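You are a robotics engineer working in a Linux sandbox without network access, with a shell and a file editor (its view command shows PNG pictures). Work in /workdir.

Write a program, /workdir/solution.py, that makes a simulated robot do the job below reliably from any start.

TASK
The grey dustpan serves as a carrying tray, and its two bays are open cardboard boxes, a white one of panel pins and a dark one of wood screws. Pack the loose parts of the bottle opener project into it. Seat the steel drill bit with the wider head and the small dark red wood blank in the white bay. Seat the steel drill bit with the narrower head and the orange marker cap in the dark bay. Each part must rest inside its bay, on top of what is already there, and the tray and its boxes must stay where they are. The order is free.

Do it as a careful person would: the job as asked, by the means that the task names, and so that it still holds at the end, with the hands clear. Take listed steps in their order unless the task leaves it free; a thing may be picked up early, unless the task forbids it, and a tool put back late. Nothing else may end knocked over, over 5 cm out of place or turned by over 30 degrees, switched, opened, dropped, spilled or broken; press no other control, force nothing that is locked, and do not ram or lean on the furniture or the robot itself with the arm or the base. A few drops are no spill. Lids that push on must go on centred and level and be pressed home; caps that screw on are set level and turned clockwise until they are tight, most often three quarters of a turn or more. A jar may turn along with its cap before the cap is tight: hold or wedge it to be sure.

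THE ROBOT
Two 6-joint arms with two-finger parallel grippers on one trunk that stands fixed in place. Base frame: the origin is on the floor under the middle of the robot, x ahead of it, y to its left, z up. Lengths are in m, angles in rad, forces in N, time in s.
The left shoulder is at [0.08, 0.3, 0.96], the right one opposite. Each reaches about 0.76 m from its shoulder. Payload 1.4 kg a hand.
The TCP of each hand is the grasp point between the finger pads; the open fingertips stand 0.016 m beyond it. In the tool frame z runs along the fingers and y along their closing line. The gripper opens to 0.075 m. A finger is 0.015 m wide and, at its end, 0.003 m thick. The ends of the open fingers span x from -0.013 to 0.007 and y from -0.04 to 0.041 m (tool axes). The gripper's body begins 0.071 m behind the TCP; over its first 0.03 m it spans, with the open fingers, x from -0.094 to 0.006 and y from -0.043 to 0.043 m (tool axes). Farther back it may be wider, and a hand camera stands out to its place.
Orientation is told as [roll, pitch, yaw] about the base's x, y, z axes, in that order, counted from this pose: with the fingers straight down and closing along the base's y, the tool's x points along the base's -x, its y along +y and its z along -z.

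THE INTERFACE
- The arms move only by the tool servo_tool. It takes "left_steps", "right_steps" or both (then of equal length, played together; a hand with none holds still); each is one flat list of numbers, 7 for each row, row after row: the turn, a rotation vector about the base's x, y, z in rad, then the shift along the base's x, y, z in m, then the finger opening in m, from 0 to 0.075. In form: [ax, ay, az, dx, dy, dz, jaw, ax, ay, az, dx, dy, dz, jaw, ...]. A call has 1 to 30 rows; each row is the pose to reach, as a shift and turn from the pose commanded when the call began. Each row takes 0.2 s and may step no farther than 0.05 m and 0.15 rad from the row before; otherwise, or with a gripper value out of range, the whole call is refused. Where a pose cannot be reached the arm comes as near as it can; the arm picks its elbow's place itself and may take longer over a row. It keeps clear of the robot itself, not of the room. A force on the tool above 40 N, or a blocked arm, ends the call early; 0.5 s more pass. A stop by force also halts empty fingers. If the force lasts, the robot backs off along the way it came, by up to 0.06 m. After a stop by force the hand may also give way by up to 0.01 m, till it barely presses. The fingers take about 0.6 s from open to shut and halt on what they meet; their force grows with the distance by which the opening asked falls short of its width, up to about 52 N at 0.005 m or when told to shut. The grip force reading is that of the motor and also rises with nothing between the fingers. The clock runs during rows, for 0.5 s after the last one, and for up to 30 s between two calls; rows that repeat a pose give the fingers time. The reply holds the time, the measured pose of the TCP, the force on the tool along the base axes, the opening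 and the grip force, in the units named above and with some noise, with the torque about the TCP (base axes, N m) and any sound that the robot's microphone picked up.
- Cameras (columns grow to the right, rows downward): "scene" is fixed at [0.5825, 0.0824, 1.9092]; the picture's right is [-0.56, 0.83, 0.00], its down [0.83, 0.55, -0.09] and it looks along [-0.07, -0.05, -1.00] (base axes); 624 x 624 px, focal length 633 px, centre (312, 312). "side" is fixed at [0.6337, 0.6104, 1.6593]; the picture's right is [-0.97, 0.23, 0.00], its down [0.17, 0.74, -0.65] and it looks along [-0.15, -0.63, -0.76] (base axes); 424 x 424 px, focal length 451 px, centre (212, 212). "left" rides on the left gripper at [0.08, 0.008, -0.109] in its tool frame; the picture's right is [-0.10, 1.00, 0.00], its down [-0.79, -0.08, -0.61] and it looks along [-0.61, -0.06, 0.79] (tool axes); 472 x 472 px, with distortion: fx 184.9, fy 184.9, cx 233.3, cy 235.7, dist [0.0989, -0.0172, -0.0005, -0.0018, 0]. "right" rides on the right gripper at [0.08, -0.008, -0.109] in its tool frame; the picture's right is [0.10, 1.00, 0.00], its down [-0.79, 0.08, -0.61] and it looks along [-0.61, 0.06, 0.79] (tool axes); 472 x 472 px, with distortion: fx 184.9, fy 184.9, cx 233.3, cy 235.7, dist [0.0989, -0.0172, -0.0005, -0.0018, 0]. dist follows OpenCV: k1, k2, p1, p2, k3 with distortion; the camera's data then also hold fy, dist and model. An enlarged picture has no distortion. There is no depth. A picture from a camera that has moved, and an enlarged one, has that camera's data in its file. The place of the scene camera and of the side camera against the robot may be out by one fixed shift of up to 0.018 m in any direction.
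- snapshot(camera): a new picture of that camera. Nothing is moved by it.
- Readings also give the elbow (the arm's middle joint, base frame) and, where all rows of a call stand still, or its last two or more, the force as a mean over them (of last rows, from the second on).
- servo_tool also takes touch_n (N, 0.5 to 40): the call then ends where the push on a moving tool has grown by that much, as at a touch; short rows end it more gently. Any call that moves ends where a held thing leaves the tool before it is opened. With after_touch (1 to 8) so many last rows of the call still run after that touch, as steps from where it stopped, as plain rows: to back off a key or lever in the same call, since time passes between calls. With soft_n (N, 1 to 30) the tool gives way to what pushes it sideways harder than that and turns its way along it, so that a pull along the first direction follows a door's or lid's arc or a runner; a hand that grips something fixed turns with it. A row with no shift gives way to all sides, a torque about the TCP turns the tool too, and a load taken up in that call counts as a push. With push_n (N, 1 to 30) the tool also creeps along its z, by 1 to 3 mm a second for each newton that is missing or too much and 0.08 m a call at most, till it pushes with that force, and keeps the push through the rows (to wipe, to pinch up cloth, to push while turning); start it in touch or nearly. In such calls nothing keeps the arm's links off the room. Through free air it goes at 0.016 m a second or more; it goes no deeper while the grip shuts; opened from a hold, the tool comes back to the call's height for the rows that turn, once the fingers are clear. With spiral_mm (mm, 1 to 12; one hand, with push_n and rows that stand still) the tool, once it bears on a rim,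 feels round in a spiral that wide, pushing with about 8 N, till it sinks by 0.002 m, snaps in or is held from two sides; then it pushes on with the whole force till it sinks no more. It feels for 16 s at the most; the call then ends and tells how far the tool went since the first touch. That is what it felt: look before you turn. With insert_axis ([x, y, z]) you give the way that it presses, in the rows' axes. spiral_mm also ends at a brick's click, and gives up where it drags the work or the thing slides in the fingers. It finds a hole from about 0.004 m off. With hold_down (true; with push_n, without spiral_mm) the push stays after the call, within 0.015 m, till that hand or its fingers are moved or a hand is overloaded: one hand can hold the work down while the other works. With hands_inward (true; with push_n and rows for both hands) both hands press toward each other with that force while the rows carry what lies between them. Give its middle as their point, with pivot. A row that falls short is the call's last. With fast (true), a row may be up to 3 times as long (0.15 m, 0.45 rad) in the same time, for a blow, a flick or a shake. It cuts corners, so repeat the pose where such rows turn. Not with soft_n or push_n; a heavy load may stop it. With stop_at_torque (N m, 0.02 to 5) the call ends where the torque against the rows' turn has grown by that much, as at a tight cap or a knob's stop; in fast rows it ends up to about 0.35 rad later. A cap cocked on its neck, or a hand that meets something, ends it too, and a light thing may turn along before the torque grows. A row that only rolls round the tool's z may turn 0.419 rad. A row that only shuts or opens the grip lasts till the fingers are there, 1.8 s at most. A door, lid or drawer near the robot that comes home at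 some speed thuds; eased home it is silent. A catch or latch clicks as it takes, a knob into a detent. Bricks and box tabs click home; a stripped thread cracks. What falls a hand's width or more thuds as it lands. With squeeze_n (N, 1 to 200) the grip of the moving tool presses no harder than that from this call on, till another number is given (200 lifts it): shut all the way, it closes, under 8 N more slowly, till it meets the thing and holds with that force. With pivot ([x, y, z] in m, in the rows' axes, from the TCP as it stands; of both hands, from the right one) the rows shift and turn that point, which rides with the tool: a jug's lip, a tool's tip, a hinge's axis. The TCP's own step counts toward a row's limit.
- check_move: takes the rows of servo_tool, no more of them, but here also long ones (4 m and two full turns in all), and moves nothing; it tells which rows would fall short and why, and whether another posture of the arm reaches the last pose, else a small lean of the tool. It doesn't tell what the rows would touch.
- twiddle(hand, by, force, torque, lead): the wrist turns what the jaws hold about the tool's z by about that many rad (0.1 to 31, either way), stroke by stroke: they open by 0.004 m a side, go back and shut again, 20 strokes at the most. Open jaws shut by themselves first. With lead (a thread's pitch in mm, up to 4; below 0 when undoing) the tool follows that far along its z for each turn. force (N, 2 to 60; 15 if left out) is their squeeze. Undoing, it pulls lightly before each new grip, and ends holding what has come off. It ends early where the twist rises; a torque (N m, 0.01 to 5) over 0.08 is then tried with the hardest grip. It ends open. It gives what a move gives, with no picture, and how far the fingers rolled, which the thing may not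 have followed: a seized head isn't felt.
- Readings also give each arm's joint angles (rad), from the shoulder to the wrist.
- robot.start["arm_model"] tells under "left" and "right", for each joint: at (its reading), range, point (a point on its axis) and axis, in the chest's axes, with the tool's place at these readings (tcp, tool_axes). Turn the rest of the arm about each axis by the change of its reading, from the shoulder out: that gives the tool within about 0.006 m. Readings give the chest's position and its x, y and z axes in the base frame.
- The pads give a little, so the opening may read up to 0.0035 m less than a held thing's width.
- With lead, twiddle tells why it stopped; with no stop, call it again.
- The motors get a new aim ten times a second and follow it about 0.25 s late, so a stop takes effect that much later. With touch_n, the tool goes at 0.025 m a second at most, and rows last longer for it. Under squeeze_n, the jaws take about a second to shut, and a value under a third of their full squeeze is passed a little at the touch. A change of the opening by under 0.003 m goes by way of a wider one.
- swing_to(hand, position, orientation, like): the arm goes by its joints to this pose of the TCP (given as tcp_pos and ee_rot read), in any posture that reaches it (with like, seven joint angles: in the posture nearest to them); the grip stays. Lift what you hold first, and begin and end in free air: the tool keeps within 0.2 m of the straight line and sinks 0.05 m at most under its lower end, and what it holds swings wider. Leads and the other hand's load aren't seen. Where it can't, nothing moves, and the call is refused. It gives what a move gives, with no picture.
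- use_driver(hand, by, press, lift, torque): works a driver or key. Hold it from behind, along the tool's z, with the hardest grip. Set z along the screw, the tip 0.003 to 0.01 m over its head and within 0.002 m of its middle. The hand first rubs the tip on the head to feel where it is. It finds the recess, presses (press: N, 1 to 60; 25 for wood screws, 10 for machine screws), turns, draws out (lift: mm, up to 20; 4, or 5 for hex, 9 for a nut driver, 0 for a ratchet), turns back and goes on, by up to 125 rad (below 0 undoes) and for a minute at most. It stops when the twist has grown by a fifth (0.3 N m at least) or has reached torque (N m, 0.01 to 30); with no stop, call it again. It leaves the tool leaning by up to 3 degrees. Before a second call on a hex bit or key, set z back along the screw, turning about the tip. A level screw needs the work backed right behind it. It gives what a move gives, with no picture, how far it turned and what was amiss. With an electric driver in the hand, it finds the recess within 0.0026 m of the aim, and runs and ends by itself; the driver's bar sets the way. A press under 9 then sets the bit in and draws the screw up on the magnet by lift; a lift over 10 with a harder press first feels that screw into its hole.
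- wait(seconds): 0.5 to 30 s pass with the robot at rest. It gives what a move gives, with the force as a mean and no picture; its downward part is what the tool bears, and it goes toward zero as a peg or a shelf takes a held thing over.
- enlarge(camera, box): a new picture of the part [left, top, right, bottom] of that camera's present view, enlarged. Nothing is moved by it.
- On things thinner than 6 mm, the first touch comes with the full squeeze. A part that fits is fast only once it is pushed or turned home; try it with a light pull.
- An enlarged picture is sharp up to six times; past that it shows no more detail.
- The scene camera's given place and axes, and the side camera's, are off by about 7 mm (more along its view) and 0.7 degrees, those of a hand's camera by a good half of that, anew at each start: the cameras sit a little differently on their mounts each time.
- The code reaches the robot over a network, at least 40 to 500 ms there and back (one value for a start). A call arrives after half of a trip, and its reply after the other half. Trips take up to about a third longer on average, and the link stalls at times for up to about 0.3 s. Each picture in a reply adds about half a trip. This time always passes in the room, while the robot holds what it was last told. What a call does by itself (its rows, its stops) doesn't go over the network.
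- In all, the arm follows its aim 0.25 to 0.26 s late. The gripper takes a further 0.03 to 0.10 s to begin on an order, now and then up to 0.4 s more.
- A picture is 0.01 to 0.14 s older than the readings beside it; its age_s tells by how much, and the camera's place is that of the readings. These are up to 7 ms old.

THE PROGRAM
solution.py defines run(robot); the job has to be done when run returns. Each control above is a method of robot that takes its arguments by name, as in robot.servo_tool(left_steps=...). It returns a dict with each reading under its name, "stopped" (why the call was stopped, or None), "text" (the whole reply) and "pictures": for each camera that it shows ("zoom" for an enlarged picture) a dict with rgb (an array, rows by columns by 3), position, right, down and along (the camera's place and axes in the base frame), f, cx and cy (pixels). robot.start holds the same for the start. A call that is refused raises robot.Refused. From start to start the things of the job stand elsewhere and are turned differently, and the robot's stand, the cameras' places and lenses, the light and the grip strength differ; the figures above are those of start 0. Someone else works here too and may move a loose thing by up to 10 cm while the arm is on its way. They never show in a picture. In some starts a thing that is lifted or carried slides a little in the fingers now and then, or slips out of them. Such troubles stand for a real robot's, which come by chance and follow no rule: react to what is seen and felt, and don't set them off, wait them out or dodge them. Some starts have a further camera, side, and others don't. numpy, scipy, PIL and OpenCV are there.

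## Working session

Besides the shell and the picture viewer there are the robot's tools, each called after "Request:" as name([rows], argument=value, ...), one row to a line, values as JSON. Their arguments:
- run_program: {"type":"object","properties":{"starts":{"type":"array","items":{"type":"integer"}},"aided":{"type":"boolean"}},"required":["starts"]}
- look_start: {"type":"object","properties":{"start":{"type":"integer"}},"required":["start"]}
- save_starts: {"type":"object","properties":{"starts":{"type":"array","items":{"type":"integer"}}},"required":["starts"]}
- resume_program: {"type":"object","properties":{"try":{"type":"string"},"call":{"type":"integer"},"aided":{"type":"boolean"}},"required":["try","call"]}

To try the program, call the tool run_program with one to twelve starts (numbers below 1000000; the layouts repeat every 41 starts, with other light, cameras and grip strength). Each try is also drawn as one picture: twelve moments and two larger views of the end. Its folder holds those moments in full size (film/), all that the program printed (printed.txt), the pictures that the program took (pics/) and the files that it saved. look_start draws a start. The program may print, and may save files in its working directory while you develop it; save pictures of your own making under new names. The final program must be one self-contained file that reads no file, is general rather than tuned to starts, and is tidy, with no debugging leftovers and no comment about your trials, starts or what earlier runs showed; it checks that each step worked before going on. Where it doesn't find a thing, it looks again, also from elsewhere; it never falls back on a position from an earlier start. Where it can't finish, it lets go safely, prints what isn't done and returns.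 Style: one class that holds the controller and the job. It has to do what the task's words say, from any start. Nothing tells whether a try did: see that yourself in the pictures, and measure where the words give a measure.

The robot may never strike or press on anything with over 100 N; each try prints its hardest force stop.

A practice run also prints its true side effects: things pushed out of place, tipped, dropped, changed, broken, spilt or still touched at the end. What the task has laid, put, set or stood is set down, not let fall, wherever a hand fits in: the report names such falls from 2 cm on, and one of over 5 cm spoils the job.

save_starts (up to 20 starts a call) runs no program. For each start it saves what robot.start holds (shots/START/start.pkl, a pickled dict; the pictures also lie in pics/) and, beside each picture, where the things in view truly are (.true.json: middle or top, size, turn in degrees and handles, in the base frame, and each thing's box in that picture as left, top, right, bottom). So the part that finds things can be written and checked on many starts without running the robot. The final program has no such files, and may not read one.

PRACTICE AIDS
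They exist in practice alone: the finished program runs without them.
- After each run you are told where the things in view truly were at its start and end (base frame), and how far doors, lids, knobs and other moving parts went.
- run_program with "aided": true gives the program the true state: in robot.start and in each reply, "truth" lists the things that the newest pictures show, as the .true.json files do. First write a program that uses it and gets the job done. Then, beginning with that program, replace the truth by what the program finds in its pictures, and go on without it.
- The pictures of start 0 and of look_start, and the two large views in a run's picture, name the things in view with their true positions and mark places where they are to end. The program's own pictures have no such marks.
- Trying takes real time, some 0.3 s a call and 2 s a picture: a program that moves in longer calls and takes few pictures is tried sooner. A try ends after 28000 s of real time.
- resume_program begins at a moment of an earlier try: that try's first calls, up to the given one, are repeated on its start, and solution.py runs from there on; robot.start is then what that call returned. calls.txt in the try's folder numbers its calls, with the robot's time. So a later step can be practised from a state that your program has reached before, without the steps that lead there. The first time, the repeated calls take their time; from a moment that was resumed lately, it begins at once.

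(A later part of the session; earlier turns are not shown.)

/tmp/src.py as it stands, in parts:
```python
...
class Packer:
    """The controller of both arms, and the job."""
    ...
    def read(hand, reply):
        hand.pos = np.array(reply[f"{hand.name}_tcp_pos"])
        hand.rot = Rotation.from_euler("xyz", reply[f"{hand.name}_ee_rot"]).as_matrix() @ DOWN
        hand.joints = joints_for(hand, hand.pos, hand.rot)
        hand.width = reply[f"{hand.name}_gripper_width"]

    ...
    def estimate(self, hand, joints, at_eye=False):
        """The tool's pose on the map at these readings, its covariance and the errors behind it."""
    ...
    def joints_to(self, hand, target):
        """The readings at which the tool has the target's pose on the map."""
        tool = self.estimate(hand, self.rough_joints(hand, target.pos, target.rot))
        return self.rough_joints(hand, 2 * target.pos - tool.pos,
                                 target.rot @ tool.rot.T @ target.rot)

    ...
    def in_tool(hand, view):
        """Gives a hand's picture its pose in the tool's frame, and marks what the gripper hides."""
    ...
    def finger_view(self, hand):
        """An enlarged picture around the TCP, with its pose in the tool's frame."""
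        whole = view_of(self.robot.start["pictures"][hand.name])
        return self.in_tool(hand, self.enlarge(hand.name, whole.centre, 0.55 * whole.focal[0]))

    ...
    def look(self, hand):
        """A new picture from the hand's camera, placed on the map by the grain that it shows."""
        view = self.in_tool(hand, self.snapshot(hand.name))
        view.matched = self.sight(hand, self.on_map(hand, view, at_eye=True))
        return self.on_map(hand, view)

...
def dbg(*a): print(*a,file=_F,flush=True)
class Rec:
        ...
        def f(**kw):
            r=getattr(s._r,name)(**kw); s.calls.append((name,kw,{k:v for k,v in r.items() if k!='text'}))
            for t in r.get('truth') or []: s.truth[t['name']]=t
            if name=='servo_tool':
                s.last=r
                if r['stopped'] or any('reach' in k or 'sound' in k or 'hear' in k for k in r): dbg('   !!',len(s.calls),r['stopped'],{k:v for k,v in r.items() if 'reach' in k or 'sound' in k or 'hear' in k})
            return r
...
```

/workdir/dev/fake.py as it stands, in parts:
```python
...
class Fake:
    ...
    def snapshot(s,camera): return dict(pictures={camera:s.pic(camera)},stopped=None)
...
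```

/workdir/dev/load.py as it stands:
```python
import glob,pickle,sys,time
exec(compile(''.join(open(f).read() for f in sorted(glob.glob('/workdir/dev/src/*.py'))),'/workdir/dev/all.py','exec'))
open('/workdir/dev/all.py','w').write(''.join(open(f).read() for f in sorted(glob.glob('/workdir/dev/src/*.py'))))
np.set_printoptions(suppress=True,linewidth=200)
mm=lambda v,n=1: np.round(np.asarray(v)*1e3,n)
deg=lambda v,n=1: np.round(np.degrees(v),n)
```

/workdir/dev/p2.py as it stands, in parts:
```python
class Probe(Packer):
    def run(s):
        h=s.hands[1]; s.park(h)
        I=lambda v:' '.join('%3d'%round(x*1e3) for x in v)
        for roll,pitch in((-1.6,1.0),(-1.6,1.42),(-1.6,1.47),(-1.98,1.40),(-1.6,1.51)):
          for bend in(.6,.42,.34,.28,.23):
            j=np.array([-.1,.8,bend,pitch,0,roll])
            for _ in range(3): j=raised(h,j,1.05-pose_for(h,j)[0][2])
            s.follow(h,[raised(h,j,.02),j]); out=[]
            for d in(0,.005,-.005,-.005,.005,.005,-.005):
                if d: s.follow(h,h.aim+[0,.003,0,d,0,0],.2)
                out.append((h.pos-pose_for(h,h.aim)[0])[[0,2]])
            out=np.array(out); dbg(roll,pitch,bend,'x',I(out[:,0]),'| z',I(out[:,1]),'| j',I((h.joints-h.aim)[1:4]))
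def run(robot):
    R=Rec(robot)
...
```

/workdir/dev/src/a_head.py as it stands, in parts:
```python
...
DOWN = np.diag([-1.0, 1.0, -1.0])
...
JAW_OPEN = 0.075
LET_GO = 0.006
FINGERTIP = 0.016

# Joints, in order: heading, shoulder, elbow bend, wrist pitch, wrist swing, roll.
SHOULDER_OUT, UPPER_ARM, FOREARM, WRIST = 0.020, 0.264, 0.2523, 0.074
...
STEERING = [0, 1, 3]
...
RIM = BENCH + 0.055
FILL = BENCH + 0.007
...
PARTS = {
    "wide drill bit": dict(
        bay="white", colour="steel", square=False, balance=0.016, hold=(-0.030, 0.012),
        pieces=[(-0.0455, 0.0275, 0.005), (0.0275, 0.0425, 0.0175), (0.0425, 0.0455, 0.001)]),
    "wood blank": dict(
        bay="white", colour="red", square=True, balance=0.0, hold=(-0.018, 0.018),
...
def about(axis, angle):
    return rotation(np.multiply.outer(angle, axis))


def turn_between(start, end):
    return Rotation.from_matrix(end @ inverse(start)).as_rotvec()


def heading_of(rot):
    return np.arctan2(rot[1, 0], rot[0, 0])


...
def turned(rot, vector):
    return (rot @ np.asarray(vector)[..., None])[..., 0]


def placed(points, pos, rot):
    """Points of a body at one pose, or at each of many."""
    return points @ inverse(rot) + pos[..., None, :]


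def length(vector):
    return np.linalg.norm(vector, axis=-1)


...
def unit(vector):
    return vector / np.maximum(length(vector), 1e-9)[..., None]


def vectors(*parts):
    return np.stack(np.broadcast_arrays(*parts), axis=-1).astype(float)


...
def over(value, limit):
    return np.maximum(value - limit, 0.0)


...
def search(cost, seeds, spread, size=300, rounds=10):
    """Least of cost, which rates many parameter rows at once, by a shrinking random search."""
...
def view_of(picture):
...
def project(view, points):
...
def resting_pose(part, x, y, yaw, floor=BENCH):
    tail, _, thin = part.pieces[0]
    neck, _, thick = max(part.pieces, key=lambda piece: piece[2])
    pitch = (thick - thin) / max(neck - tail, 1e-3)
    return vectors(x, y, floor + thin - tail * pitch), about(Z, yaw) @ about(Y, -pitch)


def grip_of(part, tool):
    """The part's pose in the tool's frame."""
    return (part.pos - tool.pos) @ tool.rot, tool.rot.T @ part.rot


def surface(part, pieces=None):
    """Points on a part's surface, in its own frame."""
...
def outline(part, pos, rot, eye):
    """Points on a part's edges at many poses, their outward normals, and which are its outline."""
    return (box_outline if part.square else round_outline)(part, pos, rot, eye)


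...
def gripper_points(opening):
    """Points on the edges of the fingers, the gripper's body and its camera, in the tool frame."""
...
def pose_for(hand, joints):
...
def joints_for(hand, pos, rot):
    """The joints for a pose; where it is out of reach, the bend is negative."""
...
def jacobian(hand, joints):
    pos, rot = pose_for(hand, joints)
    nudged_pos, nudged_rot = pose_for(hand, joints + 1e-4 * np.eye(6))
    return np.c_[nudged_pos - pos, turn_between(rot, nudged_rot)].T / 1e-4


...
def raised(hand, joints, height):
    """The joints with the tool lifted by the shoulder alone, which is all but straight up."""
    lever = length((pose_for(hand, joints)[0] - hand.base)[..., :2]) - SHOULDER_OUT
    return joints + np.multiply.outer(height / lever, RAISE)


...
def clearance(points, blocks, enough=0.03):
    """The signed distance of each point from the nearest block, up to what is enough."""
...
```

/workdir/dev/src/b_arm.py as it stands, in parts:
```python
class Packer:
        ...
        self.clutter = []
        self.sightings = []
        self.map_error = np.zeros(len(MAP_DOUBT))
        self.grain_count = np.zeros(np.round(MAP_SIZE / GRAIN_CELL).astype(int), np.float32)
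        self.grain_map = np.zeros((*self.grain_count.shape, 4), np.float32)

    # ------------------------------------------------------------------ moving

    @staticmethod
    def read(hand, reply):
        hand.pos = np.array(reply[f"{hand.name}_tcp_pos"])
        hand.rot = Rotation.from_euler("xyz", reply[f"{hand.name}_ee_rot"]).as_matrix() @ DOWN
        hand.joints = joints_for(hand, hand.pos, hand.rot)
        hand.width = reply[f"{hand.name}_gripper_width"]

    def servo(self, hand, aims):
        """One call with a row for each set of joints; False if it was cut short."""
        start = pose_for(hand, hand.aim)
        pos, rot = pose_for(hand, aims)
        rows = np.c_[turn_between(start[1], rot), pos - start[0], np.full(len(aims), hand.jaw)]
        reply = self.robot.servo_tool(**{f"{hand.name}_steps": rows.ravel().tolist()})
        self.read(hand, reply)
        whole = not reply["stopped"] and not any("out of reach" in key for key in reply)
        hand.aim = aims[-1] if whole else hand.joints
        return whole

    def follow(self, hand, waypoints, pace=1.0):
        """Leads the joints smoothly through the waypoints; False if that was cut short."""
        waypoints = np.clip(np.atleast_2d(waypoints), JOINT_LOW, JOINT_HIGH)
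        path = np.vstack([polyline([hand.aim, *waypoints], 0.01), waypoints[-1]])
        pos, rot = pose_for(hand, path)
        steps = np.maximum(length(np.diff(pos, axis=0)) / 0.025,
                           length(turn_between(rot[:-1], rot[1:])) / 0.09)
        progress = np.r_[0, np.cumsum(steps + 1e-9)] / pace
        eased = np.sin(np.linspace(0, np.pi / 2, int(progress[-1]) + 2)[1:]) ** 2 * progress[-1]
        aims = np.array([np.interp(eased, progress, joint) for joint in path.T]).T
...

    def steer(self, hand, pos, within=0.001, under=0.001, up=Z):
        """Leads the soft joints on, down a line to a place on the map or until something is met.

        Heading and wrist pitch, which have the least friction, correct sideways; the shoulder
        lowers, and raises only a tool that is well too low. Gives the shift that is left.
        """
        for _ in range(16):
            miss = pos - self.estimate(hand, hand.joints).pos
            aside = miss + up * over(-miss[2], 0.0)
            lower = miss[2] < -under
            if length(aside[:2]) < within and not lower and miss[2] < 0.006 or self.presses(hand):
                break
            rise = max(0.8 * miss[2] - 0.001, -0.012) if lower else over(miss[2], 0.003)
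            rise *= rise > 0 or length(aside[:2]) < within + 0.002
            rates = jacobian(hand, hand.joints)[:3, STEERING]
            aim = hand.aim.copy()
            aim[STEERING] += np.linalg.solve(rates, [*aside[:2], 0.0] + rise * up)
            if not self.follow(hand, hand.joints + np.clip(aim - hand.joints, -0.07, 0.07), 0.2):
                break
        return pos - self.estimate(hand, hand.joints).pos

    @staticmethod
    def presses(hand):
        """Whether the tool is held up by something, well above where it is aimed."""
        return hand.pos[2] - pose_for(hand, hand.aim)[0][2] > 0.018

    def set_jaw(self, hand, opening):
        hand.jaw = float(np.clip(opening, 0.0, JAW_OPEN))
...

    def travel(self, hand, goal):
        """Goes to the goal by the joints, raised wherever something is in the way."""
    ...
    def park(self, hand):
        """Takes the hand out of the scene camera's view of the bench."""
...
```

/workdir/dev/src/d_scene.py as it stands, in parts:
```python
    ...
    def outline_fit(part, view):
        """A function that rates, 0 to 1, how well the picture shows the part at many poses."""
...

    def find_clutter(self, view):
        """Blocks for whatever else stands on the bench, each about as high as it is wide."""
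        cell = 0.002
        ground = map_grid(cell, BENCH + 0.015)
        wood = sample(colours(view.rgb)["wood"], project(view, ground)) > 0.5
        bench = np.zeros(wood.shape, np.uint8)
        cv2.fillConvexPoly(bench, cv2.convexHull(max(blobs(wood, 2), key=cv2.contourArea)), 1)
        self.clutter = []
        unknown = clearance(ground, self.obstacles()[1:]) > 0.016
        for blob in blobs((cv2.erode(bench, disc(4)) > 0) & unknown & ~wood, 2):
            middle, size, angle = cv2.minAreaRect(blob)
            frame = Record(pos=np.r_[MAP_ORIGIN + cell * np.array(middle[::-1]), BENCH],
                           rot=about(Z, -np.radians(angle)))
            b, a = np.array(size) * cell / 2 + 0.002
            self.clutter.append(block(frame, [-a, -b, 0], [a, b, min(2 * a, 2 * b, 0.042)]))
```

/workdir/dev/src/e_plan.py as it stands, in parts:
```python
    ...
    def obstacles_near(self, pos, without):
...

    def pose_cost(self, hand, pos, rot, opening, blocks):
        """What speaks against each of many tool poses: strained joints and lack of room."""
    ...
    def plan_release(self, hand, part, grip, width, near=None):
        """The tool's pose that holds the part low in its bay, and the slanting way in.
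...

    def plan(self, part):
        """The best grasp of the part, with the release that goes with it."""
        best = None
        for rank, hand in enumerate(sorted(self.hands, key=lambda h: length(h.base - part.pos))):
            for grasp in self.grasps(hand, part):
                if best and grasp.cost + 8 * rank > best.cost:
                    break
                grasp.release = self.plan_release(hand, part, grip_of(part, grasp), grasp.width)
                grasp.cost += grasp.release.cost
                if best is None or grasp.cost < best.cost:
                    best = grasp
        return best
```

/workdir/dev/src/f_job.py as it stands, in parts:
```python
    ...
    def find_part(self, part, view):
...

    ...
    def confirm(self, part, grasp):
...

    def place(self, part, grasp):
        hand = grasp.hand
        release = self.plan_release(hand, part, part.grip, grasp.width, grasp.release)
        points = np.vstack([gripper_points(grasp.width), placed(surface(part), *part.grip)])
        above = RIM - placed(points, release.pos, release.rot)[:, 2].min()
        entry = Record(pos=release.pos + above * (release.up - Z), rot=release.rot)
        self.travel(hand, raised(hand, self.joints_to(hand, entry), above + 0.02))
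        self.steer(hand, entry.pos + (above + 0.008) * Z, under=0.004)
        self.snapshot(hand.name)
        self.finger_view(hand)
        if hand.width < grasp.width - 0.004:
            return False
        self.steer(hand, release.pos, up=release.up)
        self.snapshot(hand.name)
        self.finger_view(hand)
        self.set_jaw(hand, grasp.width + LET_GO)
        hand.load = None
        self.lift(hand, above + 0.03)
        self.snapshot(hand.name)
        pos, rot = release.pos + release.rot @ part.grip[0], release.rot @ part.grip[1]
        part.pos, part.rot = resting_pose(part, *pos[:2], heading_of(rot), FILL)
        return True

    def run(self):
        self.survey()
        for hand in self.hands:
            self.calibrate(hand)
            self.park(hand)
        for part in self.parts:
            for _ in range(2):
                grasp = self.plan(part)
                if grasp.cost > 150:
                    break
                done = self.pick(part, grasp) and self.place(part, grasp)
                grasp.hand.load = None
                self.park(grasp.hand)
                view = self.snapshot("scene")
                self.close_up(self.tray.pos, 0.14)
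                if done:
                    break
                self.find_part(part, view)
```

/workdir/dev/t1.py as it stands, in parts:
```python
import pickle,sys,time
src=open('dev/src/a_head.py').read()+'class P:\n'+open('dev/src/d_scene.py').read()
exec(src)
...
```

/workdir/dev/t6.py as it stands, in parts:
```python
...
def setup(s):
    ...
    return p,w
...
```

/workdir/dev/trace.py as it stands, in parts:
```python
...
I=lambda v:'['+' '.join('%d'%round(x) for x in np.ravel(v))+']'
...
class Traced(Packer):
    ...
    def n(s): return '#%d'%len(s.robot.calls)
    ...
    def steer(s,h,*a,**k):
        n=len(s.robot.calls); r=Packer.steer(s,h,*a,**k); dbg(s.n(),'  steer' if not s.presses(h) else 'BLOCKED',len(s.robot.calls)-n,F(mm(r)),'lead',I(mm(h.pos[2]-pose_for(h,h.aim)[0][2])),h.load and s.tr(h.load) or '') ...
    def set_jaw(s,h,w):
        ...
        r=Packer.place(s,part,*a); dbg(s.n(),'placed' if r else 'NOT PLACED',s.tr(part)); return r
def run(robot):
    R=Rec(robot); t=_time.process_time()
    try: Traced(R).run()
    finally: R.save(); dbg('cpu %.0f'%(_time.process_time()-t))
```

```bash
cd /workdir && python - <<'E'
import sys; sys.path.insert(0,'dev'); from ed import *
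rep('d_scene.py','''    def find_clutter(''','''    def fit_held(self, part, view):
        """The part's pose between the fingers, how well it fits and how much better than before."""
        fit = self.outline_fit(part, view)
        pos, rot = part.grip

        def poses(trial):
            turn = about(Y, trial[..., 2])
            return turn @ (pos - PINCH) + PINCH + vectors(trial[..., 0], 0, trial[..., 1]), turn @ rot

        def cost(trial, gap):
            pose = poses(trial)
            off_axis = length(np.cross(pose[0] - PINCH, pose[1][..., 0]))
            return (-(fit(*pose, gap) + fit(*pose, gap / 2)) / 2 + np.abs(trial) @ [1, 1, 0.04]
                    + 20 * over(off_axis, 0.012 + part.pieces[0][2]))

        rough, _ = search(partial(cost, gap=0.003), np.zeros(3), [0.008, 0.008, 0.3], 400, 6)
        slid, _ = min((search(partial(cost, gap=0.0012), seed, [0.002, 0.002, 0.04], 150, 6)
                       for seed in (rough, np.zeros(3))), key=lambda result: result[1])
        before, score = fit(*poses(np.array([np.zeros(3), slid])), 0.0015)
        return Record(grip=poses(slid), score=score, gain=score - before)

    def find_clutter(''')
rep('a_head.py','FINGERTIP = 0.016\n','FINGERTIP = 0.016\nPINCH = np.array([-0.002, 0.0, 0.008])\n')
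E
cat > dev/t13.py <<'E'
exec(open('dev/load.py').read())
F=lambda v:'['+' '.join('%.0f'%x for x in np.ravel(v))+']'
N=Packer.__new__(Packer); rows=[]
for tag in sys.argv[1:]:
    L=[e for e in pickle.load(open(f'dev/held_{tag}.pkl','rb')) if e.kind=='enlarge']; ims=[]; last=None
    for i,e in enumerate(L):
        h=e.hand; part=h.load; part.pieces=PARTS[part.name]['pieces']; v=Packer.in_tool(h,view_of(e.pic)); f=N.fit_held(part,v)
        if part.name!=last: print('\n'+tag[9:],part.name[:4],end=' '); last=part.name
        print('%.2f+%.2f'%(f.score,f.gain),F([*mm((f.grip[0]-part.grip[0])@part.grip[1])[::2],deg(turn_between(part.grip[1],f.grip[1]))[1]]),end=' | ')
        im=v.rgb.astype('u1').copy()
        for g,c in((part.grip,(255,0,255)),(f.grip,(0,255,0))):
            o=outline(part,g[0][None],g[1][None],v.pos)
            for q in project(v,o[0][0][o[2][0]>0]): cv2.circle(im,tuple(np.round(q).astype(int)),1,c,-1)
        if i%4 in(1,2): ims.append(im[40:340,136:336,::-1])
    rows.append(np.hstack(ims))
cv2.imwrite('dev/t.png',np.vstack(rows))
E
python dev/t13.py 014_start0 014_start1 014_start3 014_start7
```

```text
0 wide 0.43+0.05 [5 1 -0] | 0.35+0.03 [3 2 -6] | 0.29+0.01 [1 1 -4] | 
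0 wood 0.68+0.24 [8 -16 26] | 0.66+0.18 [-3 -11 26] | 0.61+0.15 [-2 -11 26] | 
0 narr 0.42+0.02 [4 1 -0] | 0.40+0.13 [10 8 5] | 0.32+0.05 [5 -2 9] | 
0 mark 0.60+0.23 [0 -2 0] | 0.62+0.24 [0 -6 -0] | 0.21+0.07 [-0 19 0] | 
1 wide 0.45+0.02 [5 2 1] | 0.31+-0.00 [-1 -0 -0] | 0.31+0.01 [-1 1 -3] | 
1 wood 0.59+0.19 [0 -8 33] | 0.44+0.09 [0 -8 -57] | 0.22+0.01 [0 1 13] | 
1 narr 0.41+-0.01 [-1 0 -0] | 0.28+0.03 [-3 -0 1] | 0.28+0.01 [0 -0 1] | 
1 mark 0.53+-0.00 [-2 -4 -3] | 0.52+0.03 [-3 -6 -4] | 0.49+0.24 [5 17 56] | 
3 wide 0.42+0.02 [-3 -3 -2] | 0.31+-0.01 [2 1 -0] | 0.26+0.07 [-28 0 18] | 
3 wood 0.51+0.15 [5 -5 8] | 0.32+0.06 [4 -5 8] | 0.26+0.08 [-14 16 11] | 
3 narr 0.44+0.01 [-2 -0 -0] | 0.29+0.03 [-4 3 -4] | 0.29+-0.00 [1 1 0] | 
3 mark 0.58+0.02 [-2 2 6] | 0.60+0.08 [-2 2 8] | 0.56+0.16 [2 -1 7] | 
7 wide 0.43+0.16 [6 3 -10] | 0.31+0.05 [1 3 -11] | 0.31+0.05 [2 3 -11] | 
7 wood 0.52+0.19 [-0 -4 12] | 0.36+0.13 [0 -4 10] | 0.20+0.05 [-0 5 1] | 
7 narr 0.39+0.02 [1 -2 -0] | 0.26+0.01 [-1 -2 0] | 0.27+0.01 [-4 -3 0] | 
7 mark 0.60+0.04 [-0 -5 -0] | 0.62+0.08 [-0 -9 0] | 0.21+0.05 [-0 3 0] | 
```

View /workdir/dev/t.png

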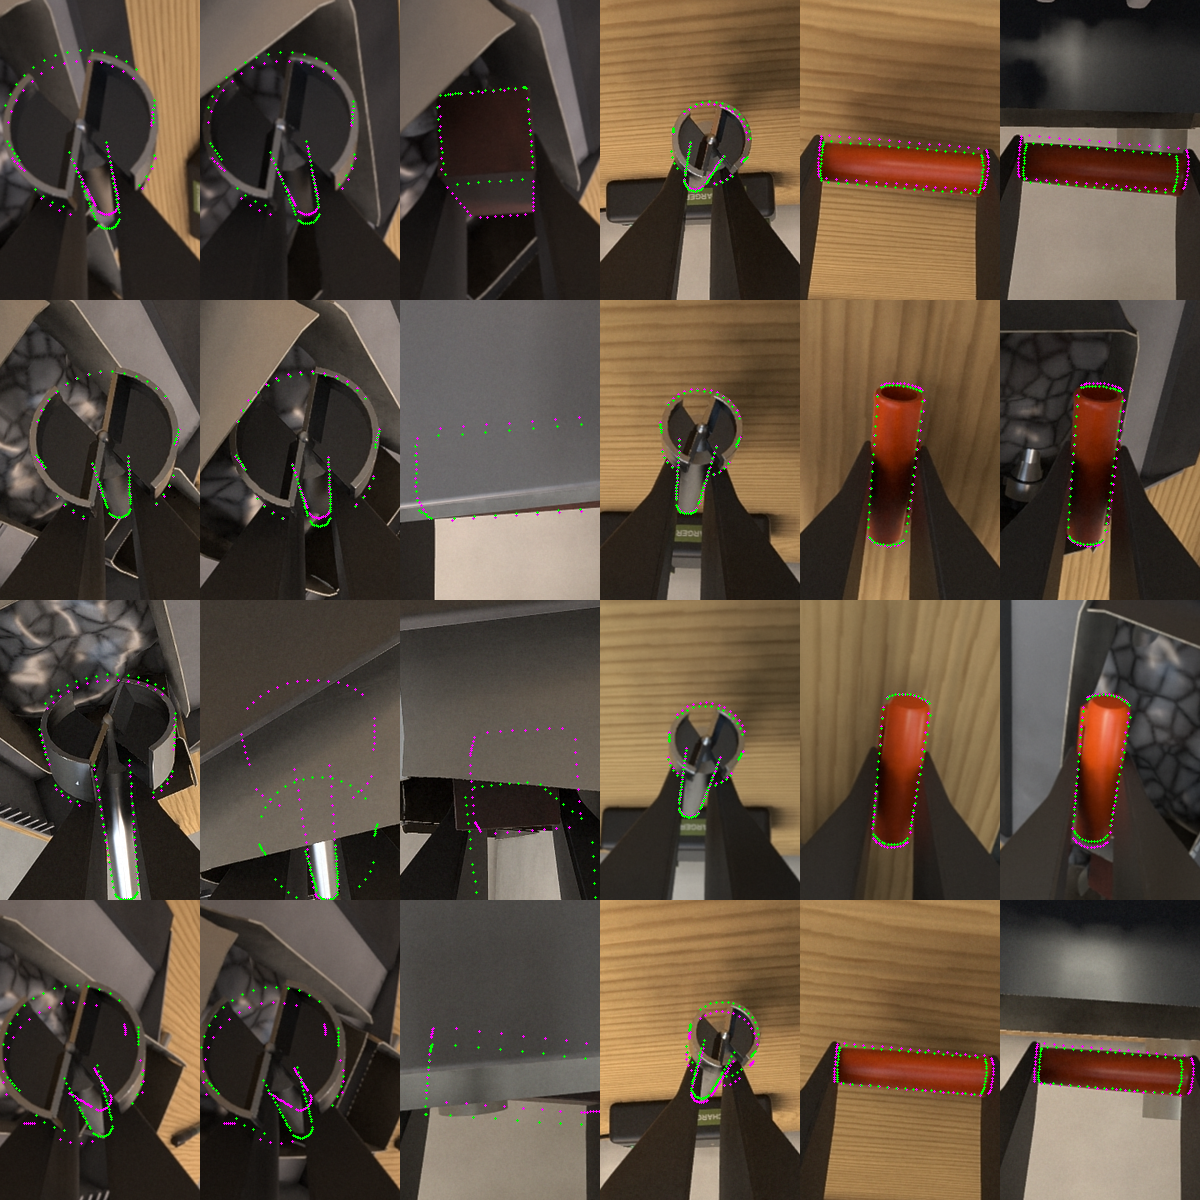

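```bash
cd /workdir && python - <<'E'
import sys; sys.path.insert(0,'dev'); from ed import *
fn('b_arm.py','steer','''
    def steer(self, hand, pos, within=0.001, under=0.001, up=Z):
        """Leads the soft joints on, down a line to a place on the map or until something is met.

        Heading and wrist pitch, which have the least friction, correct sideways; the shoulder
        lowers, and raises only a tool that is well too low. Gives the shift that is left.
        """
        for _ in range(16):
            miss = pos - self.estimate(hand, hand.joints).pos
            aside = miss + up * over(-miss[2], 0.0)
            lower = miss[2] < -under - 0.3 * over(self.lead(hand), 0.008)
            there = length(aside[:2]) < within and not lower and miss[2] < 0.006
            if there or self.lead(hand) > PRESSING:
                break
            rise = max(0.8 * miss[2] - 0.001, -0.012) if lower else over(miss[2], 0.003)
            rise *= rise > 0 or length(aside[:2]) < within + 0.002
            rates = jacobian(hand, hand.joints)[:3, STEERING]
            aim = hand.aim.copy()
            aim[STEERING] += np.linalg.solve(rates, [*aside[:2], 0.0] + rise * up)
            if not self.follow(hand, hand.joints + np.clip(aim - hand.joints, -0.07, 0.07), 0.2):
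                break
        return pos - self.estimate(hand, hand.joints).pos
''')
fn('b_arm.py','presses','''
    @staticmethod
    def lead(hand):
        """How far the tool is above its aim; that grows as it presses on something."""
        return hand.pos[2] - pose_for(hand, hand.aim)[0][2]

    def glide(self, hand, shift):
        """Shifts the aim slowly along a straight line."""
        pos, rot = pose_for(hand, hand.aim)
        line = np.linspace(pos, pos + shift, 9)[1:]
        return self.follow(hand, joints_for(hand, line, rot), 0.2)

    def hover(self, hand, target, height):
        """Comes down to this height over the target's pose on the map."""
        goal = raised(hand, self.joints_to(hand, target), height)
        return self.follow(hand, [raised(hand, goal, 0.015), goal], 0.5)

    def lift(self, hand, height):
        return self.follow(hand, raised(hand, hand.aim, height + max(self.lead(hand), 0)), 0.3)
''')
rep('a_head.py','LET_GO = 0.006\n','LET_GO = 0.006\nPRESSING = 0.019\n')
rep('e_plan.py','''    def plan(self, part):''','''    def plan_pull(self, part):
        """How one fingertip, laid over the far edge of a part, can draw it within easy reach."""
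        hand = min(self.hands, key=lambda each: length(each.base - part.pos))
        away = (part.pos - hand.base) * [1, 1, 0]
        _, end, half = part.pieces[0]
        across = 1 / (np.abs(unit(away) @ part.rot)[:2] / [end, half]).max()
        edge = part.pos + (across + 0.003) * unit(away) + half * Z
        blocks = self.obstacles_near(part.pos - 0.1 * unit(away), part)
        veers = np.radians(np.arange(-30, 31, 10))
        shifts = about(Z, veers) @ unit(away) * -np.clip(length(away) - 0.645, 0.03, 0.09)
        ends = placed(surface(part), part.pos + shifts, part.rot)
        shift = shifts[np.argmax(clearance(ends, blocks[1:], 0.045).min(axis=1) - 0.03 * veers ** 2)]
        tilt, swing, roll = (np.radians(values.ravel()) for values in np.meshgrid(
            np.arange(40, 79, 3), np.arange(-24, 25, 12), [-110, -100, -90, -75, 75, 90, 100, 110]))
        rot = (about(Z, np.arctan2(away[1], away[0])) @ about(Y, -tilt) @ about(X, swing)
               @ about(Z, roll) @ DOWN)
        found = []
        for opening in np.linspace(0.004, JAW_OPEN, 4):
            tip = vectors(0.001, -np.sign(rot[:, 2, 1]) * (opening / 2 + 0.003), FINGERTIP)
            pos = edge - turned(rot, tip)
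            cost = ((tilt / 0.3) ** 2 + (rot[:, 2, 0] / 0.25) ** 2 + (swing / 0.5) ** 2
                    + sum(self.pose_cost(hand, pos + step, rot, opening, blocks)
                          for step in (0, shift / 2, shift)))
            best = cost.argmin()
            found.append(Record(hand=hand, pos=pos[best], rot=rot[best], cost=cost[best],
                                opening=opening, shift=shift))
        return min(found, key=lambda pull: pull.cost)

    def plan(self, part):''')
fn('f_job.py','hover',''); fn('f_job.py','lift','')
fn('f_job.py','pick','''
    def reach_for(self, part, target):
        hand = target.hand
        self.set_jaw(hand, JAW_OPEN)
        self.travel(hand, raised(hand, self.joints_to(hand, target), 0.055))
        if not self.confirm(part, target):
            return False
        self.hover(hand, target, 0.04)
        self.steer(hand, target.pos + 0.035 * Z, under=0.004)
        if not self.confirm(part, target):
            return False
        self.set_jaw(hand, target.opening)
        return True

    def pull(self, part):
        pull = self.plan_pull(part)
        if pull.cost < 150 and self.reach_for(part, pull):
            self.steer(pull.hand, pull.pos - 0.010 * Z)
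            self.glide(pull.hand, pull.shift)
            self.lift(pull.hand, 0.05)
        self.park(pull.hand)

    def pick(self, part, grasp):
        hand = grasp.hand
        if not self.reach_for(part, grasp):
            return False
        self.steer(hand, grasp.pos)
        self.set_jaw(hand, 0.0)
        if hand.width < grasp.width - 0.005:
            self.set_jaw(hand, grasp.opening)
            self.lift(hand, 0.05)
            return False
        pos, rot = grip_of(part, self.estimate(hand, hand.joints))
        part.grip = pos * [1, 0, 1], rot
        hand.load = part
        self.finger_view(hand)
        self.lift(hand, 0.04)
        self.finger_view(hand)
        return hand.width > grasp.width - 0.005
''')
fn('f_job.py','place','''
    def place(self, part, grasp):
        hand = grasp.hand
        release = self.plan_release(hand, part, part.grip, grasp.width, grasp.release)
        points = np.vstack([gripper_points(grasp.width), placed(surface(part), *part.grip)])
        above = RIM - placed(points, release.pos, release.rot)[:, 2].min()
        entry = Record(pos=release.pos + above * (release.up - Z), rot=release.rot)
        beside = raised(hand, self.joints_to(hand, entry), above + 0.02)
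        beside[0] += 0.33 * hand.side
        self.travel(hand, beside)
        self.look(hand)
        self.finger_view(hand)
        self.travel(hand, raised(hand, self.joints_to(hand, entry), above + 0.02))
        self.steer(hand, entry.pos + (above + 0.008) * Z, under=0.004)
        self.look(hand)
        self.finger_view(hand)
        if hand.width < grasp.width - 0.005:
            return False
        self.steer(hand, release.pos, under=0.003, up=release.up)
        self.finger_view(hand)
        self.set_jaw(hand, grasp.width + LET_GO)
        hand.load = None
        self.glide(hand, (0.008 + max(self.lead(hand), 0)) * Z - 0.025 * hand.rot[:, 2])
        self.lift(hand, above + 0.02)
        self.snapshot(hand.name)
        pos, rot = release.pos + release.rot @ part.grip[0], release.rot @ part.grip[1]
        part.pos, part.rot = resting_pose(part, *pos[:2], heading_of(rot), FILL)
        return True
''')
rep('f_job.py','''            for _ in range(2):
                grasp = self.plan(part)
                if grasp.cost > 150:
                    break
''','''            for _ in range(3):
                grasp = self.plan(part)
                if grasp.cost - grasp.release.cost > 25:
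                    self.pull(part)
                    self.find_part(part, self.snapshot("scene"))
                    continue
''')
E
python - <<'E'
s=open('/workdir/dev/trace.py').read()
s=s.replace("not s.presses(h)","s.lead(h)<PRESSING").replace("def run(robot):","""    def plan_pull(s,part):
        g=Packer.plan_pull(s,part); dbg(s.n(),'PULL','%.0f'%g.cost,I(100*joints_for(g.hand,g.pos,g.rot)),mm(g.opening),I(mm(g.shift))); return g
def run(robot):""")
open('/workdir/dev/trace.py','w').write(s)
E
cat > dev/t14.py <<'E'
import sys; sys.path.insert(0,'dev')
from t6 import *
for s in map(int,sys.argv[1:]):
    p,w=setup(s); p.parts[0].pos=None; g=p.plan_pull(p.parts[1]); print(s,'%.0f'%g.cost,I(100*joints_for(g.hand,g.pos,g.rot)),mm(g.opening),I(mm(g.shift)),'tilt',deg(np.arccos(-g.rot[2,2])))
E
python dev/t14.py 15 19 12; dev/mk.sh dev/trace.py; N=100 python dev/fake.py 1
cat > dev/sum.sh <<'E'
#!/bin/sh
cd /workdir; for d in runs/$1_*; do printf "== $d"; grep -E 'PLAN|PULL|NOT|placed|BLOCK|!!|steer.*t[0-9]' $d/dbg.txt | cut -c1-150 | sed 's/  */ /g; s/lead //' | tr '\n' ' ' | sed 's/#[0-9]* PLAN/\n/g; s/#[0-9]* steer [0-9]* \[[^]]*\] \[[^]]*\]//g'; echo; done
E
chmod +x dev/sum.sh
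```

```text
15 12 [-15 112 52 25 20 174] 4.0 [-72 12 0] tilt 58.8
19 9 [-24 108 49 47 20 191] 4.0 [-45 20 0] tilt 50.1
12 8 [-10 104 53 47 -20 -174] 4.0 [-30 3 0] tilt 50.1
[0] [-99 -143 906]t90
#128   jaw 19.6 19.6 moved [0.0 0.0 0.0]
#131 placed [-99 -143 906]t90
cpu 39
```

Request:
run_program(starts=[15,19,5,6,9,10], aided=true)

```text
start 15: the program ran to its end; ended at 319 s after 198 calls; force stops 0; side effects: none; picture: runs/015_start15/film.png
truly, at the start (base frame, m): 35 mm Forstner bit middle [0.588, 0.158, 0.912], turned -90.0 degrees; box of panel pins middle [0.62, 0.0, 0.93], turned -90.0 degrees; red hardwood blank middle [0.768, 0.184, 0.91], turned -76.0 degrees; 20 mm Forstner bit middle [0.633, -0.231, 0.908], turned -90.0 degrees; box of wood screws middle [0.62, -0.113, 0.93], turned -90.0 degrees; orange marker cap middle [0.521, -0.256, 0.906], turned 0.0 degrees; black marker cap middle [0.582, -0.424, 0.907], turned -167.0 degrees; wax tin middle [0.632, 0.4, 0.916], turned -90.0 degrees; wax tin lid middle [0.632, 0.4, 0.931], turned -90.0 degrees; black marker middle [0.596, -0.482, 0.906], turned -167.0 degrees; top tool unit drawer middle [0.709, -0.36, 0.779], slid to 0.0 (shut 0.0, open 0.475); dustpan middle [0.582, -0.051, 0.932], turned 0.0 degrees; cotton rag middle [0.645, 0.608, 0.901], its own corners [[0.532, 0.697, 0.901], [0.554, 0.501, 0.901], [0.751, 0.522, 0.901], [0.729, 0.718, 0.901]], 100% lying open; second tool unit drawer middle [0.709, -0.36, 0.635], slid to 0.0 (shut 0.0, open 0.475); left finish cupboard door middle [0.511, 0.459, 0.511], turned to 0.0 degrees (shut 0.0, open 108.0); right finish cupboard door middle [0.511, 0.121, 0.511], turned to 0.0 degrees (shut 0.0, open 108.0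)
truly, at the end (base frame, m): 35 mm Forstner bit middle [0.638, -0.008, 0.919], turned -137.0 degrees; box of panel pins middle [0.621, 0.0, 0.93], turned -90.0 degrees; red hardwood blank middle [0.687, 0.195, 0.91], turned -81.0 degrees; 20 mm Forstner bit middle [0.645, -0.11, 0.915], turned -16.0 degrees; box of wood screws middle [0.62, -0.114, 0.93], turned -90.0 degrees; orange marker cap middle [0.615, -0.11, 0.914], turned -176.0 degrees; black marker cap middle [0.582, -0.424, 0.907], turned -167.0 degrees; black marker middle [0.596, -0.482, 0.906], turned -167.0 degrees; wax tin lid middle [0.632, 0.4, 0.931], turned -90.0 degrees; wax tin middle [0.632, 0.4, 0.916], turned -90.0 degrees; cotton rag middle [0.645, 0.608, 0.901], its own corners [[0.532, 0.697, 0.901], [0.554, 0.501, 0.901], [0.751, 0.522, 0.901], [0.729, 0.718, 0.901]], 100% lying open
truly, parts that move: top tool unit drawer slides from 0 (shut) to 475 (open) mm: 0 at the start, 0 to 0 on the way, 0 at the end; second tool unit drawer slides from 0 (shut) to 475 (open) mm: 0 at the start, 0 to 0 on the way, 0 at the end; left finish cupboard door turns from 0 (shut) to 108 (open) degrees: 0 at the start, 0 to 0 on the way, 0 at the end; right finish cupboard door turns from 0 (shut) to 108 (open) degrees: 0 at the start, 0 to 0 on the way, 0 at the end

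start 19: the program ran to its end; ended at 279 s after 165 calls; force stops 0; side effects: none; picture: runs/015_start19/film.png
truly, at the start (base frame, m): 35 mm Forstner bit middle [0.588, 0.158, 0.912], turned -90.0 degrees; box of panel pins middle [0.62, 0.0, 0.93], turned -90.0 degrees; red hardwood blank middle [0.733, 0.13, 0.91], turned -80.0 degrees; 20 mm Forstner bit middle [0.633, -0.231, 0.908], turned -90.0 degrees; box of wood screws middle [0.62, -0.113, 0.93], turned -90.0 degrees; orange marker cap middle [0.521, -0.256, 0.906], turned 0.0 degrees; black marker cap middle [0.582, -0.424, 0.907], turned -167.0 degrees; wax tin middle [0.632, 0.4, 0.916], turned -90.0 degrees; wax tin lid middle [0.632, 0.4, 0.931], turned -90.0 degrees; black marker middle [0.596, -0.482, 0.906], turned -167.0 degrees; top tool unit drawer middle [0.709, -0.36, 0.779], slid to 0.0 (shut 0.0, open 0.475); dustpan middle [0.582, -0.051, 0.932], turned 0.0 degrees; cotton rag middle [0.645, 0.608, 0.901], its own corners [[0.532, 0.697, 0.901], [0.554, 0.501, 0.901], [0.751, 0.522, 0.901], [0.729, 0.718, 0.901]], 100% lying open; second tool unit drawer middle [0.709, -0.36, 0.635], slid to 0.0 (shut 0.0, open 0.475); left finish cupboard door middle [0.511, 0.459, 0.511], turned to 0.0 degrees (shut 0.0, open 108.0); right finish cupboard door middle [0.511, 0.121, 0.511], turned to 0.0 degrees (shut 0.0, open 108.0)
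truly, at the end (base frame, m): 35 mm Forstner bit middle [0.639, -0.005, 0.919], turned -24.0 degrees; box of panel pins middle [0.621, 0.0, 0.93], turned -90.0 degrees; red hardwood blank middle [0.733, 0.13, 0.91], turned -80.0 degrees; 20 mm Forstner bit middle [0.635, -0.111, 0.914], turned -9.0 degrees; box of wood screws middle [0.621, -0.113, 0.93], turned -90.0 degrees; orange marker cap middle [0.599, -0.113, 0.914], turned 10.0 degrees; black marker cap middle [0.582, -0.424, 0.907], turned -167.0 degrees; black marker middle [0.596, -0.482, 0.906], turned -167.0 degrees; wax tin lid middle [0.632, 0.4, 0.931], turned -90.0 degrees; wax tin middle [0.632, 0.4, 0.916], turned -90.0 degrees
truly, parts that move: top tool unit drawer slides from 0 (shut) to 475 (open) mm: 0 at the start, 0 to 0 on the way, 0 at the end; second tool unit drawer slides from 0 (shut) to 475 (open) mm: 0 at the start, 0 to 0 on the way, 0 at the end; left finish cupboard door turns from 0 (shut) to 108 (open) degrees: 0 at the start, 0 to 0 on the way, 0 at the end; right finish cupboard door turns from 0 (shut) to 108 (open) degrees: 0 at the start, 0 to 0 on the way, 0 at the end

start 5: the program ran to its end; ended at 254 s after 193 calls; force stops 0; side effects: none; picture: runs/015_start5/film.png
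truly, at the start (base frame, m): 35 mm Forstner bit middle [0.588, 0.158, 0.912], turned -90.0 degrees; box of panel pins middle [0.62, 0.0, 0.93], turned -90.0 degrees; red hardwood blank middle [0.648, 0.305, 0.91], turned -131.0 degrees; 20 mm Forstner bit middle [0.633, -0.231, 0.908], turned -90.0 degrees; box of wood screws middle [0.62, -0.113, 0.93], turned -90.0 degrees; orange marker cap middle [0.521, -0.256, 0.906], turned 0.0 degrees; black marker cap middle [0.582, -0.424, 0.907], turned -167.0 degrees; wax tin middle [0.632, 0.4, 0.916], turned -90.0 degrees; wax tin lid middle [0.632, 0.4, 0.931], turned -90.0 degrees; black marker middle [0.596, -0.482, 0.906], turned -167.0 degrees; top tool unit drawer middle [0.709, -0.36, 0.779], slid to 0.0 (shut 0.0, open 0.475); dustpan middle [0.582, -0.051, 0.932], turned 0.0 degrees; cotton rag middle [0.645, 0.608, 0.901], its own corners [[0.532, 0.697, 0.901], [0.554, 0.501, 0.901], [0.751, 0.522, 0.901], [0.729, 0.718, 0.901]], 100% lying open; second tool unit drawer middle [0.709, -0.36, 0.635], slid to 0.0 (shut 0.0, open 0.475); left finish cupboard door middle [0.511, 0.459, 0.511], turned to 0.0 degrees (shut 0.0, open 108.0); right finish cupboard door middle [0.511, 0.121, 0.511], turned to 0.0 degrees (shut 0.0, open 108.0)
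truly, at the end (base frame, m): 35 mm Forstner bit middle [0.636, -0.006, 0.919], turned -7.0 degrees; box of panel pins middle [0.621, 0.0, 0.93], turned -91.0 degrees; red hardwood blank middle [0.621, -0.02, 0.927], turned 74.0 degrees; 20 mm Forstner bit middle [0.64, -0.108, 0.915], turned 3.0 degrees; box of wood screws middle [0.62, -0.113, 0.93], turned -90.0 degrees; orange marker cap middle [0.618, -0.109, 0.913], turned 5.0 degrees; black marker cap middle [0.582, -0.424, 0.907], turned -167.0 degrees; black marker middle [0.596, -0.482, 0.906], turned -167.0 degrees; wax tin lid middle [0.632, 0.4, 0.931], turned -90.0 degrees; wax tin middle [0.632, 0.4, 0.916], turned -90.0 degrees; cotton rag middle [0.645, 0.608, 0.901], its own corners [[0.532, 0.697, 0.901], [0.554, 0.501, 0.901], [0.751, 0.522, 0.901], [0.729, 0.718, 0.901]], 100% lying open
truly, parts that move: top tool unit drawer slides from 0 (shut) to 475 (open) mm: 0 at the start, 0 to 0 on the way, 0 at the end; second tool unit drawer slides from 0 (shut) to 475 (open) mm: 0 at the start, 0 to 0 on the way, 0 at the end; left finish cupboard door turns from 0 (shut) to 108 (open) degrees: 0 at the start, 0 to 0 on the way, 0 at the end; right finish cupboard door turns from 0 (shut) to 108 (open) degrees: 0 at the start, 0 to 0 on the way, 0 at the end

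start 6: the program ran to its end; ended at 240 s after 189 calls; force stops 0; side effects: none; picture: runs/015_start6/film.png
truly, at the start (base frame, m): 35 mm Forstner bit middle [0.588, 0.208, 0.912], turned -90.0 degrees; box of panel pins middle [0.62, 0.05, 0.93], turned -90.0 degrees; red hardwood blank middle [0.677, 0.355, 0.91], turned -24.0 degrees; 20 mm Forstner bit middle [0.633, -0.181, 0.908], turned -90.0 degrees; box of wood screws middle [0.62, -0.063, 0.93], turned -90.0 degrees; orange marker cap middle [0.521, -0.206, 0.906], turned 0.0 degrees; black marker cap middle [0.582, -0.374, 0.907], turned -167.0 degrees; black marker middle [0.596, -0.432, 0.906], turned -167.0 degrees; wax tin middle [0.632, 0.45, 0.916], turned -90.0 degrees; wax tin lid middle [0.632, 0.45, 0.931], turned -90.0 degrees; top tool unit drawer middle [0.709, -0.31, 0.779], slid to 0.0 (shut 0.0, open 0.475); dustpan middle [0.582, -0.001, 0.932], turned 0.0 degrees; second tool unit drawer middle [0.709, -0.31, 0.635], slid to 0.0 (shut 0.0, open 0.475); right finish cupboard door middle [0.511, 0.171, 0.511], turned to 0.0 degrees (shut 0.0, open 108.0); cotton rag middle [0.645, 0.658, 0.901], its own corners [[0.532, 0.747, 0.901], [0.554, 0.551, 0.901], [0.751, 0.572, 0.901], [0.729, 0.768, 0.901]], 100% lying open; left finish cupboard door middle [0.511, 0.509, 0.511], turned to 0.0 degrees (shut 0.0, open 108.0)
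truly, at the end (base frame, m): 35 mm Forstner bit middle [0.635, 0.043, 0.919], turned -77.0 degrees; box of panel pins middle [0.621, 0.05, 0.93], turned -89.0 degrees; red hardwood blank middle [0.621, 0.036, 0.918], turned -73.0 degrees; 20 mm Forstner bit middle [0.644, -0.064, 0.915], turned -12.0 degrees; box of wood screws middle [0.618, -0.063, 0.93], turned -89.0 degrees; orange marker cap middle [0.595, -0.059, 0.913], turned -179.0 degrees; black marker cap middle [0.582, -0.374, 0.907], turned -167.0 degrees; black marker middle [0.596, -0.432, 0.906], turned -167.0 degrees; wax tin lid middle [0.632, 0.45, 0.931], turned -90.0 degrees; wax tin middle [0.632, 0.45, 0.916], turned -90.0 degrees
truly, parts that move: top tool unit drawer slides from 0 (shut) to 475 (open) mm: 0 at the start, 0 to 0 on the way, 0 at the end; second tool unit drawer slides from 0 (shut) to 475 (open) mm: 0 at the start, 0 to 0 on the way, 0 at the end; right finish cupboard door turns from 0 (shut) to 108 (open) degrees: 0 at the start, 0 to 0 on the way, 0 at the end; left finish cupboard door turns from 0 (shut) to 108 (open) degrees: 0 at the start, 0 to 0 on the way, 0 at the end

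start 9: the program ran to its end; ended at 256 s after 187 calls; force stops 0; side effects: none; picture: runs/015_start9/film.png
truly, at the start (base frame, m): 35 mm Forstner bit middle [0.538, 0.208, 0.912], turned -90.0 degrees; box of panel pins middle [0.57, 0.05, 0.93], turned -90.0 degrees; red hardwood blank middle [0.651, 0.212, 0.91], turned 118.0 degrees; 20 mm Forstner bit middle [0.583, -0.181, 0.908], turned -90.0 degrees; box of wood screws middle [0.57, -0.063, 0.93], turned -90.0 degrees; orange marker cap middle [0.471, -0.206, 0.906], turned 0.0 degrees; black marker cap middle [0.532, -0.374, 0.907], turned -167.0 degrees; black marker middle [0.546, -0.432, 0.906], turned -167.0 degrees; wax tin middle [0.582, 0.45, 0.916], turned -90.0 degrees; wax tin lid middle [0.582, 0.45, 0.931], turned -90.0 degrees; top tool unit drawer middle [0.659, -0.31, 0.779], slid to 0.0 (shut 0.0, open 0.475); dustpan middle [0.532, -0.001, 0.932], turned 0.0 degrees; right finish cupboard door middle [0.461, 0.171, 0.511], turned to 0.0 degrees (shut 0.0, open 108.0); second tool unit drawer middle [0.659, -0.31, 0.635], slid to 0.0 (shut 0.0, open 0.475)
truly, at the end (base frame, m): 35 mm Forstner bit middle [0.582, 0.043, 0.919], turned -157.0 degrees; box of panel pins middle [0.569, 0.05, 0.93], turned -90.0 degrees; red hardwood blank middle [0.631, 0.214, 0.91], turned 120.0 degrees; 20 mm Forstner bit middle [0.595, -0.06, 0.915], turned -17.0 degrees; box of wood screws middle [0.57, -0.063, 0.93], turned -90.0 degrees; orange marker cap middle [0.577, -0.058, 0.914], turned -1.0 degrees; black marker cap middle [0.532, -0.374, 0.907], turned -167.0 degrees; black marker middle [0.546, -0.432, 0.906], turned -167.0 degrees; wax tin lid middle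 [0.582, 0.45, 0.931], turned -90.0 degrees; wax tin middle [0.582, 0.45, 0.916], turned -90.0 degrees; cotton rag middle [0.595, 0.658, 0.901], its own corners [[0.482, 0.747, 0.901], [0.504, 0.551, 0.901], [0.701, 0.572, 0.901], [0.679, 0.768, 0.901]], 100% lying open
truly, parts that move: top tool unit drawer slides from 0 (shut) to 475 (open) mm: 0 at the start, 0 to 0 on the way, 0 at the end; right finish cupboard door turns from 0 (shut) to 108 (open) degrees: 0 at the start, 0 to 0 on the way, 0 at the end; second tool unit drawer slides from 0 (shut) to 475 (open) mm: 0 at the start, 0 to 0 on the way, 0 at the end

start 10: the program ran to its end; ended at 267 s after 200 calls; force stops 0; side effects: none; picture: runs/015_start10/film.png
truly, at the start (base frame, m): 35 mm Forstner bit middle [0.538, 0.208, 0.912], turned -90.0 degrees; box of panel pins middle [0.57, 0.05, 0.93], turned -90.0 degrees; red hardwood blank middle [0.69, 0.232, 0.91], turned 2.0 degrees; 20 mm Forstner bit middle [0.583, -0.181, 0.908], turned -90.0 degrees; box of wood screws middle [0.57, -0.063, 0.93], turned -90.0 degrees; orange marker cap middle [0.471, -0.206, 0.906], turned 0.0 degrees; black marker cap middle [0.532, -0.374, 0.907], turned -167.0 degrees; black marker middle [0.546, -0.432, 0.906], turned -167.0 degrees; wax tin middle [0.582, 0.45, 0.916], turned -90.0 degrees; wax tin lid middle [0.582, 0.45, 0.931], turned -90.0 degrees; top tool unit drawer middle [0.659, -0.31, 0.779], slid to 0.0 (shut 0.0, open 0.475); dustpan middle [0.532, -0.001, 0.932], turned 0.0 degrees; right finish cupboard door middle [0.461, 0.171, 0.511], turned to 0.0 degrees (shut 0.0, open 108.0); second tool unit drawer middle [0.659, -0.31, 0.635], slid to 0.0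 (shut 0.0, open 0.475)
truly, at the end (base frame, m): 35 mm Forstner bit middle [0.552, 0.045, 0.942], turned 149.0 degrees; box of panel pins middle [0.571, 0.05, 0.93], turned -90.0 degrees; red hardwood blank middle [0.581, 0.037, 0.917], turned -84.0 degrees; 20 mm Forstner bit middle [0.566, -0.056, 0.915], turned 162.0 degrees; box of wood screws middle [0.57, -0.063, 0.93], turned -90.0 degrees; orange marker cap middle [0.587, -0.054, 0.913], turned 169.0 degrees; black marker cap middle [0.532, -0.374, 0.907], turned -167.0 degrees; black marker middle [0.546, -0.432, 0.906], turned -167.0 degrees; wax tin lid middle [0.582, 0.45, 0.931], turned -90.0 degrees; wax tin middle [0.582, 0.45, 0.916], turned -90.0 degrees; cotton rag middle [0.595, 0.658, 0.901], its own corners [[0.482, 0.747, 0.901], [0.504, 0.551, 0.901], [0.701, 0.572, 0.901], [0.679, 0.768, 0.901]], 100% lying open; top tool unit drawer middle [0.659, -0.31, 0.779], slid to 0.0 (shut 0.0, open 0.475)
truly, parts that move: top tool unit drawer slides from 0 (shut) to 475 (open) mm: 0 at the start, 0 to 0 on the way, 0 at the end; right finish cupboard door turns from 0 (shut) to 108 (open) degrees: 0 at the start, 0 to 0 on the way, 0 at the end; second tool unit drawer slides from 0 (shut) to 475 (open) mm: 0 at the start, 0 to 0 on the way, 0 at the end
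```

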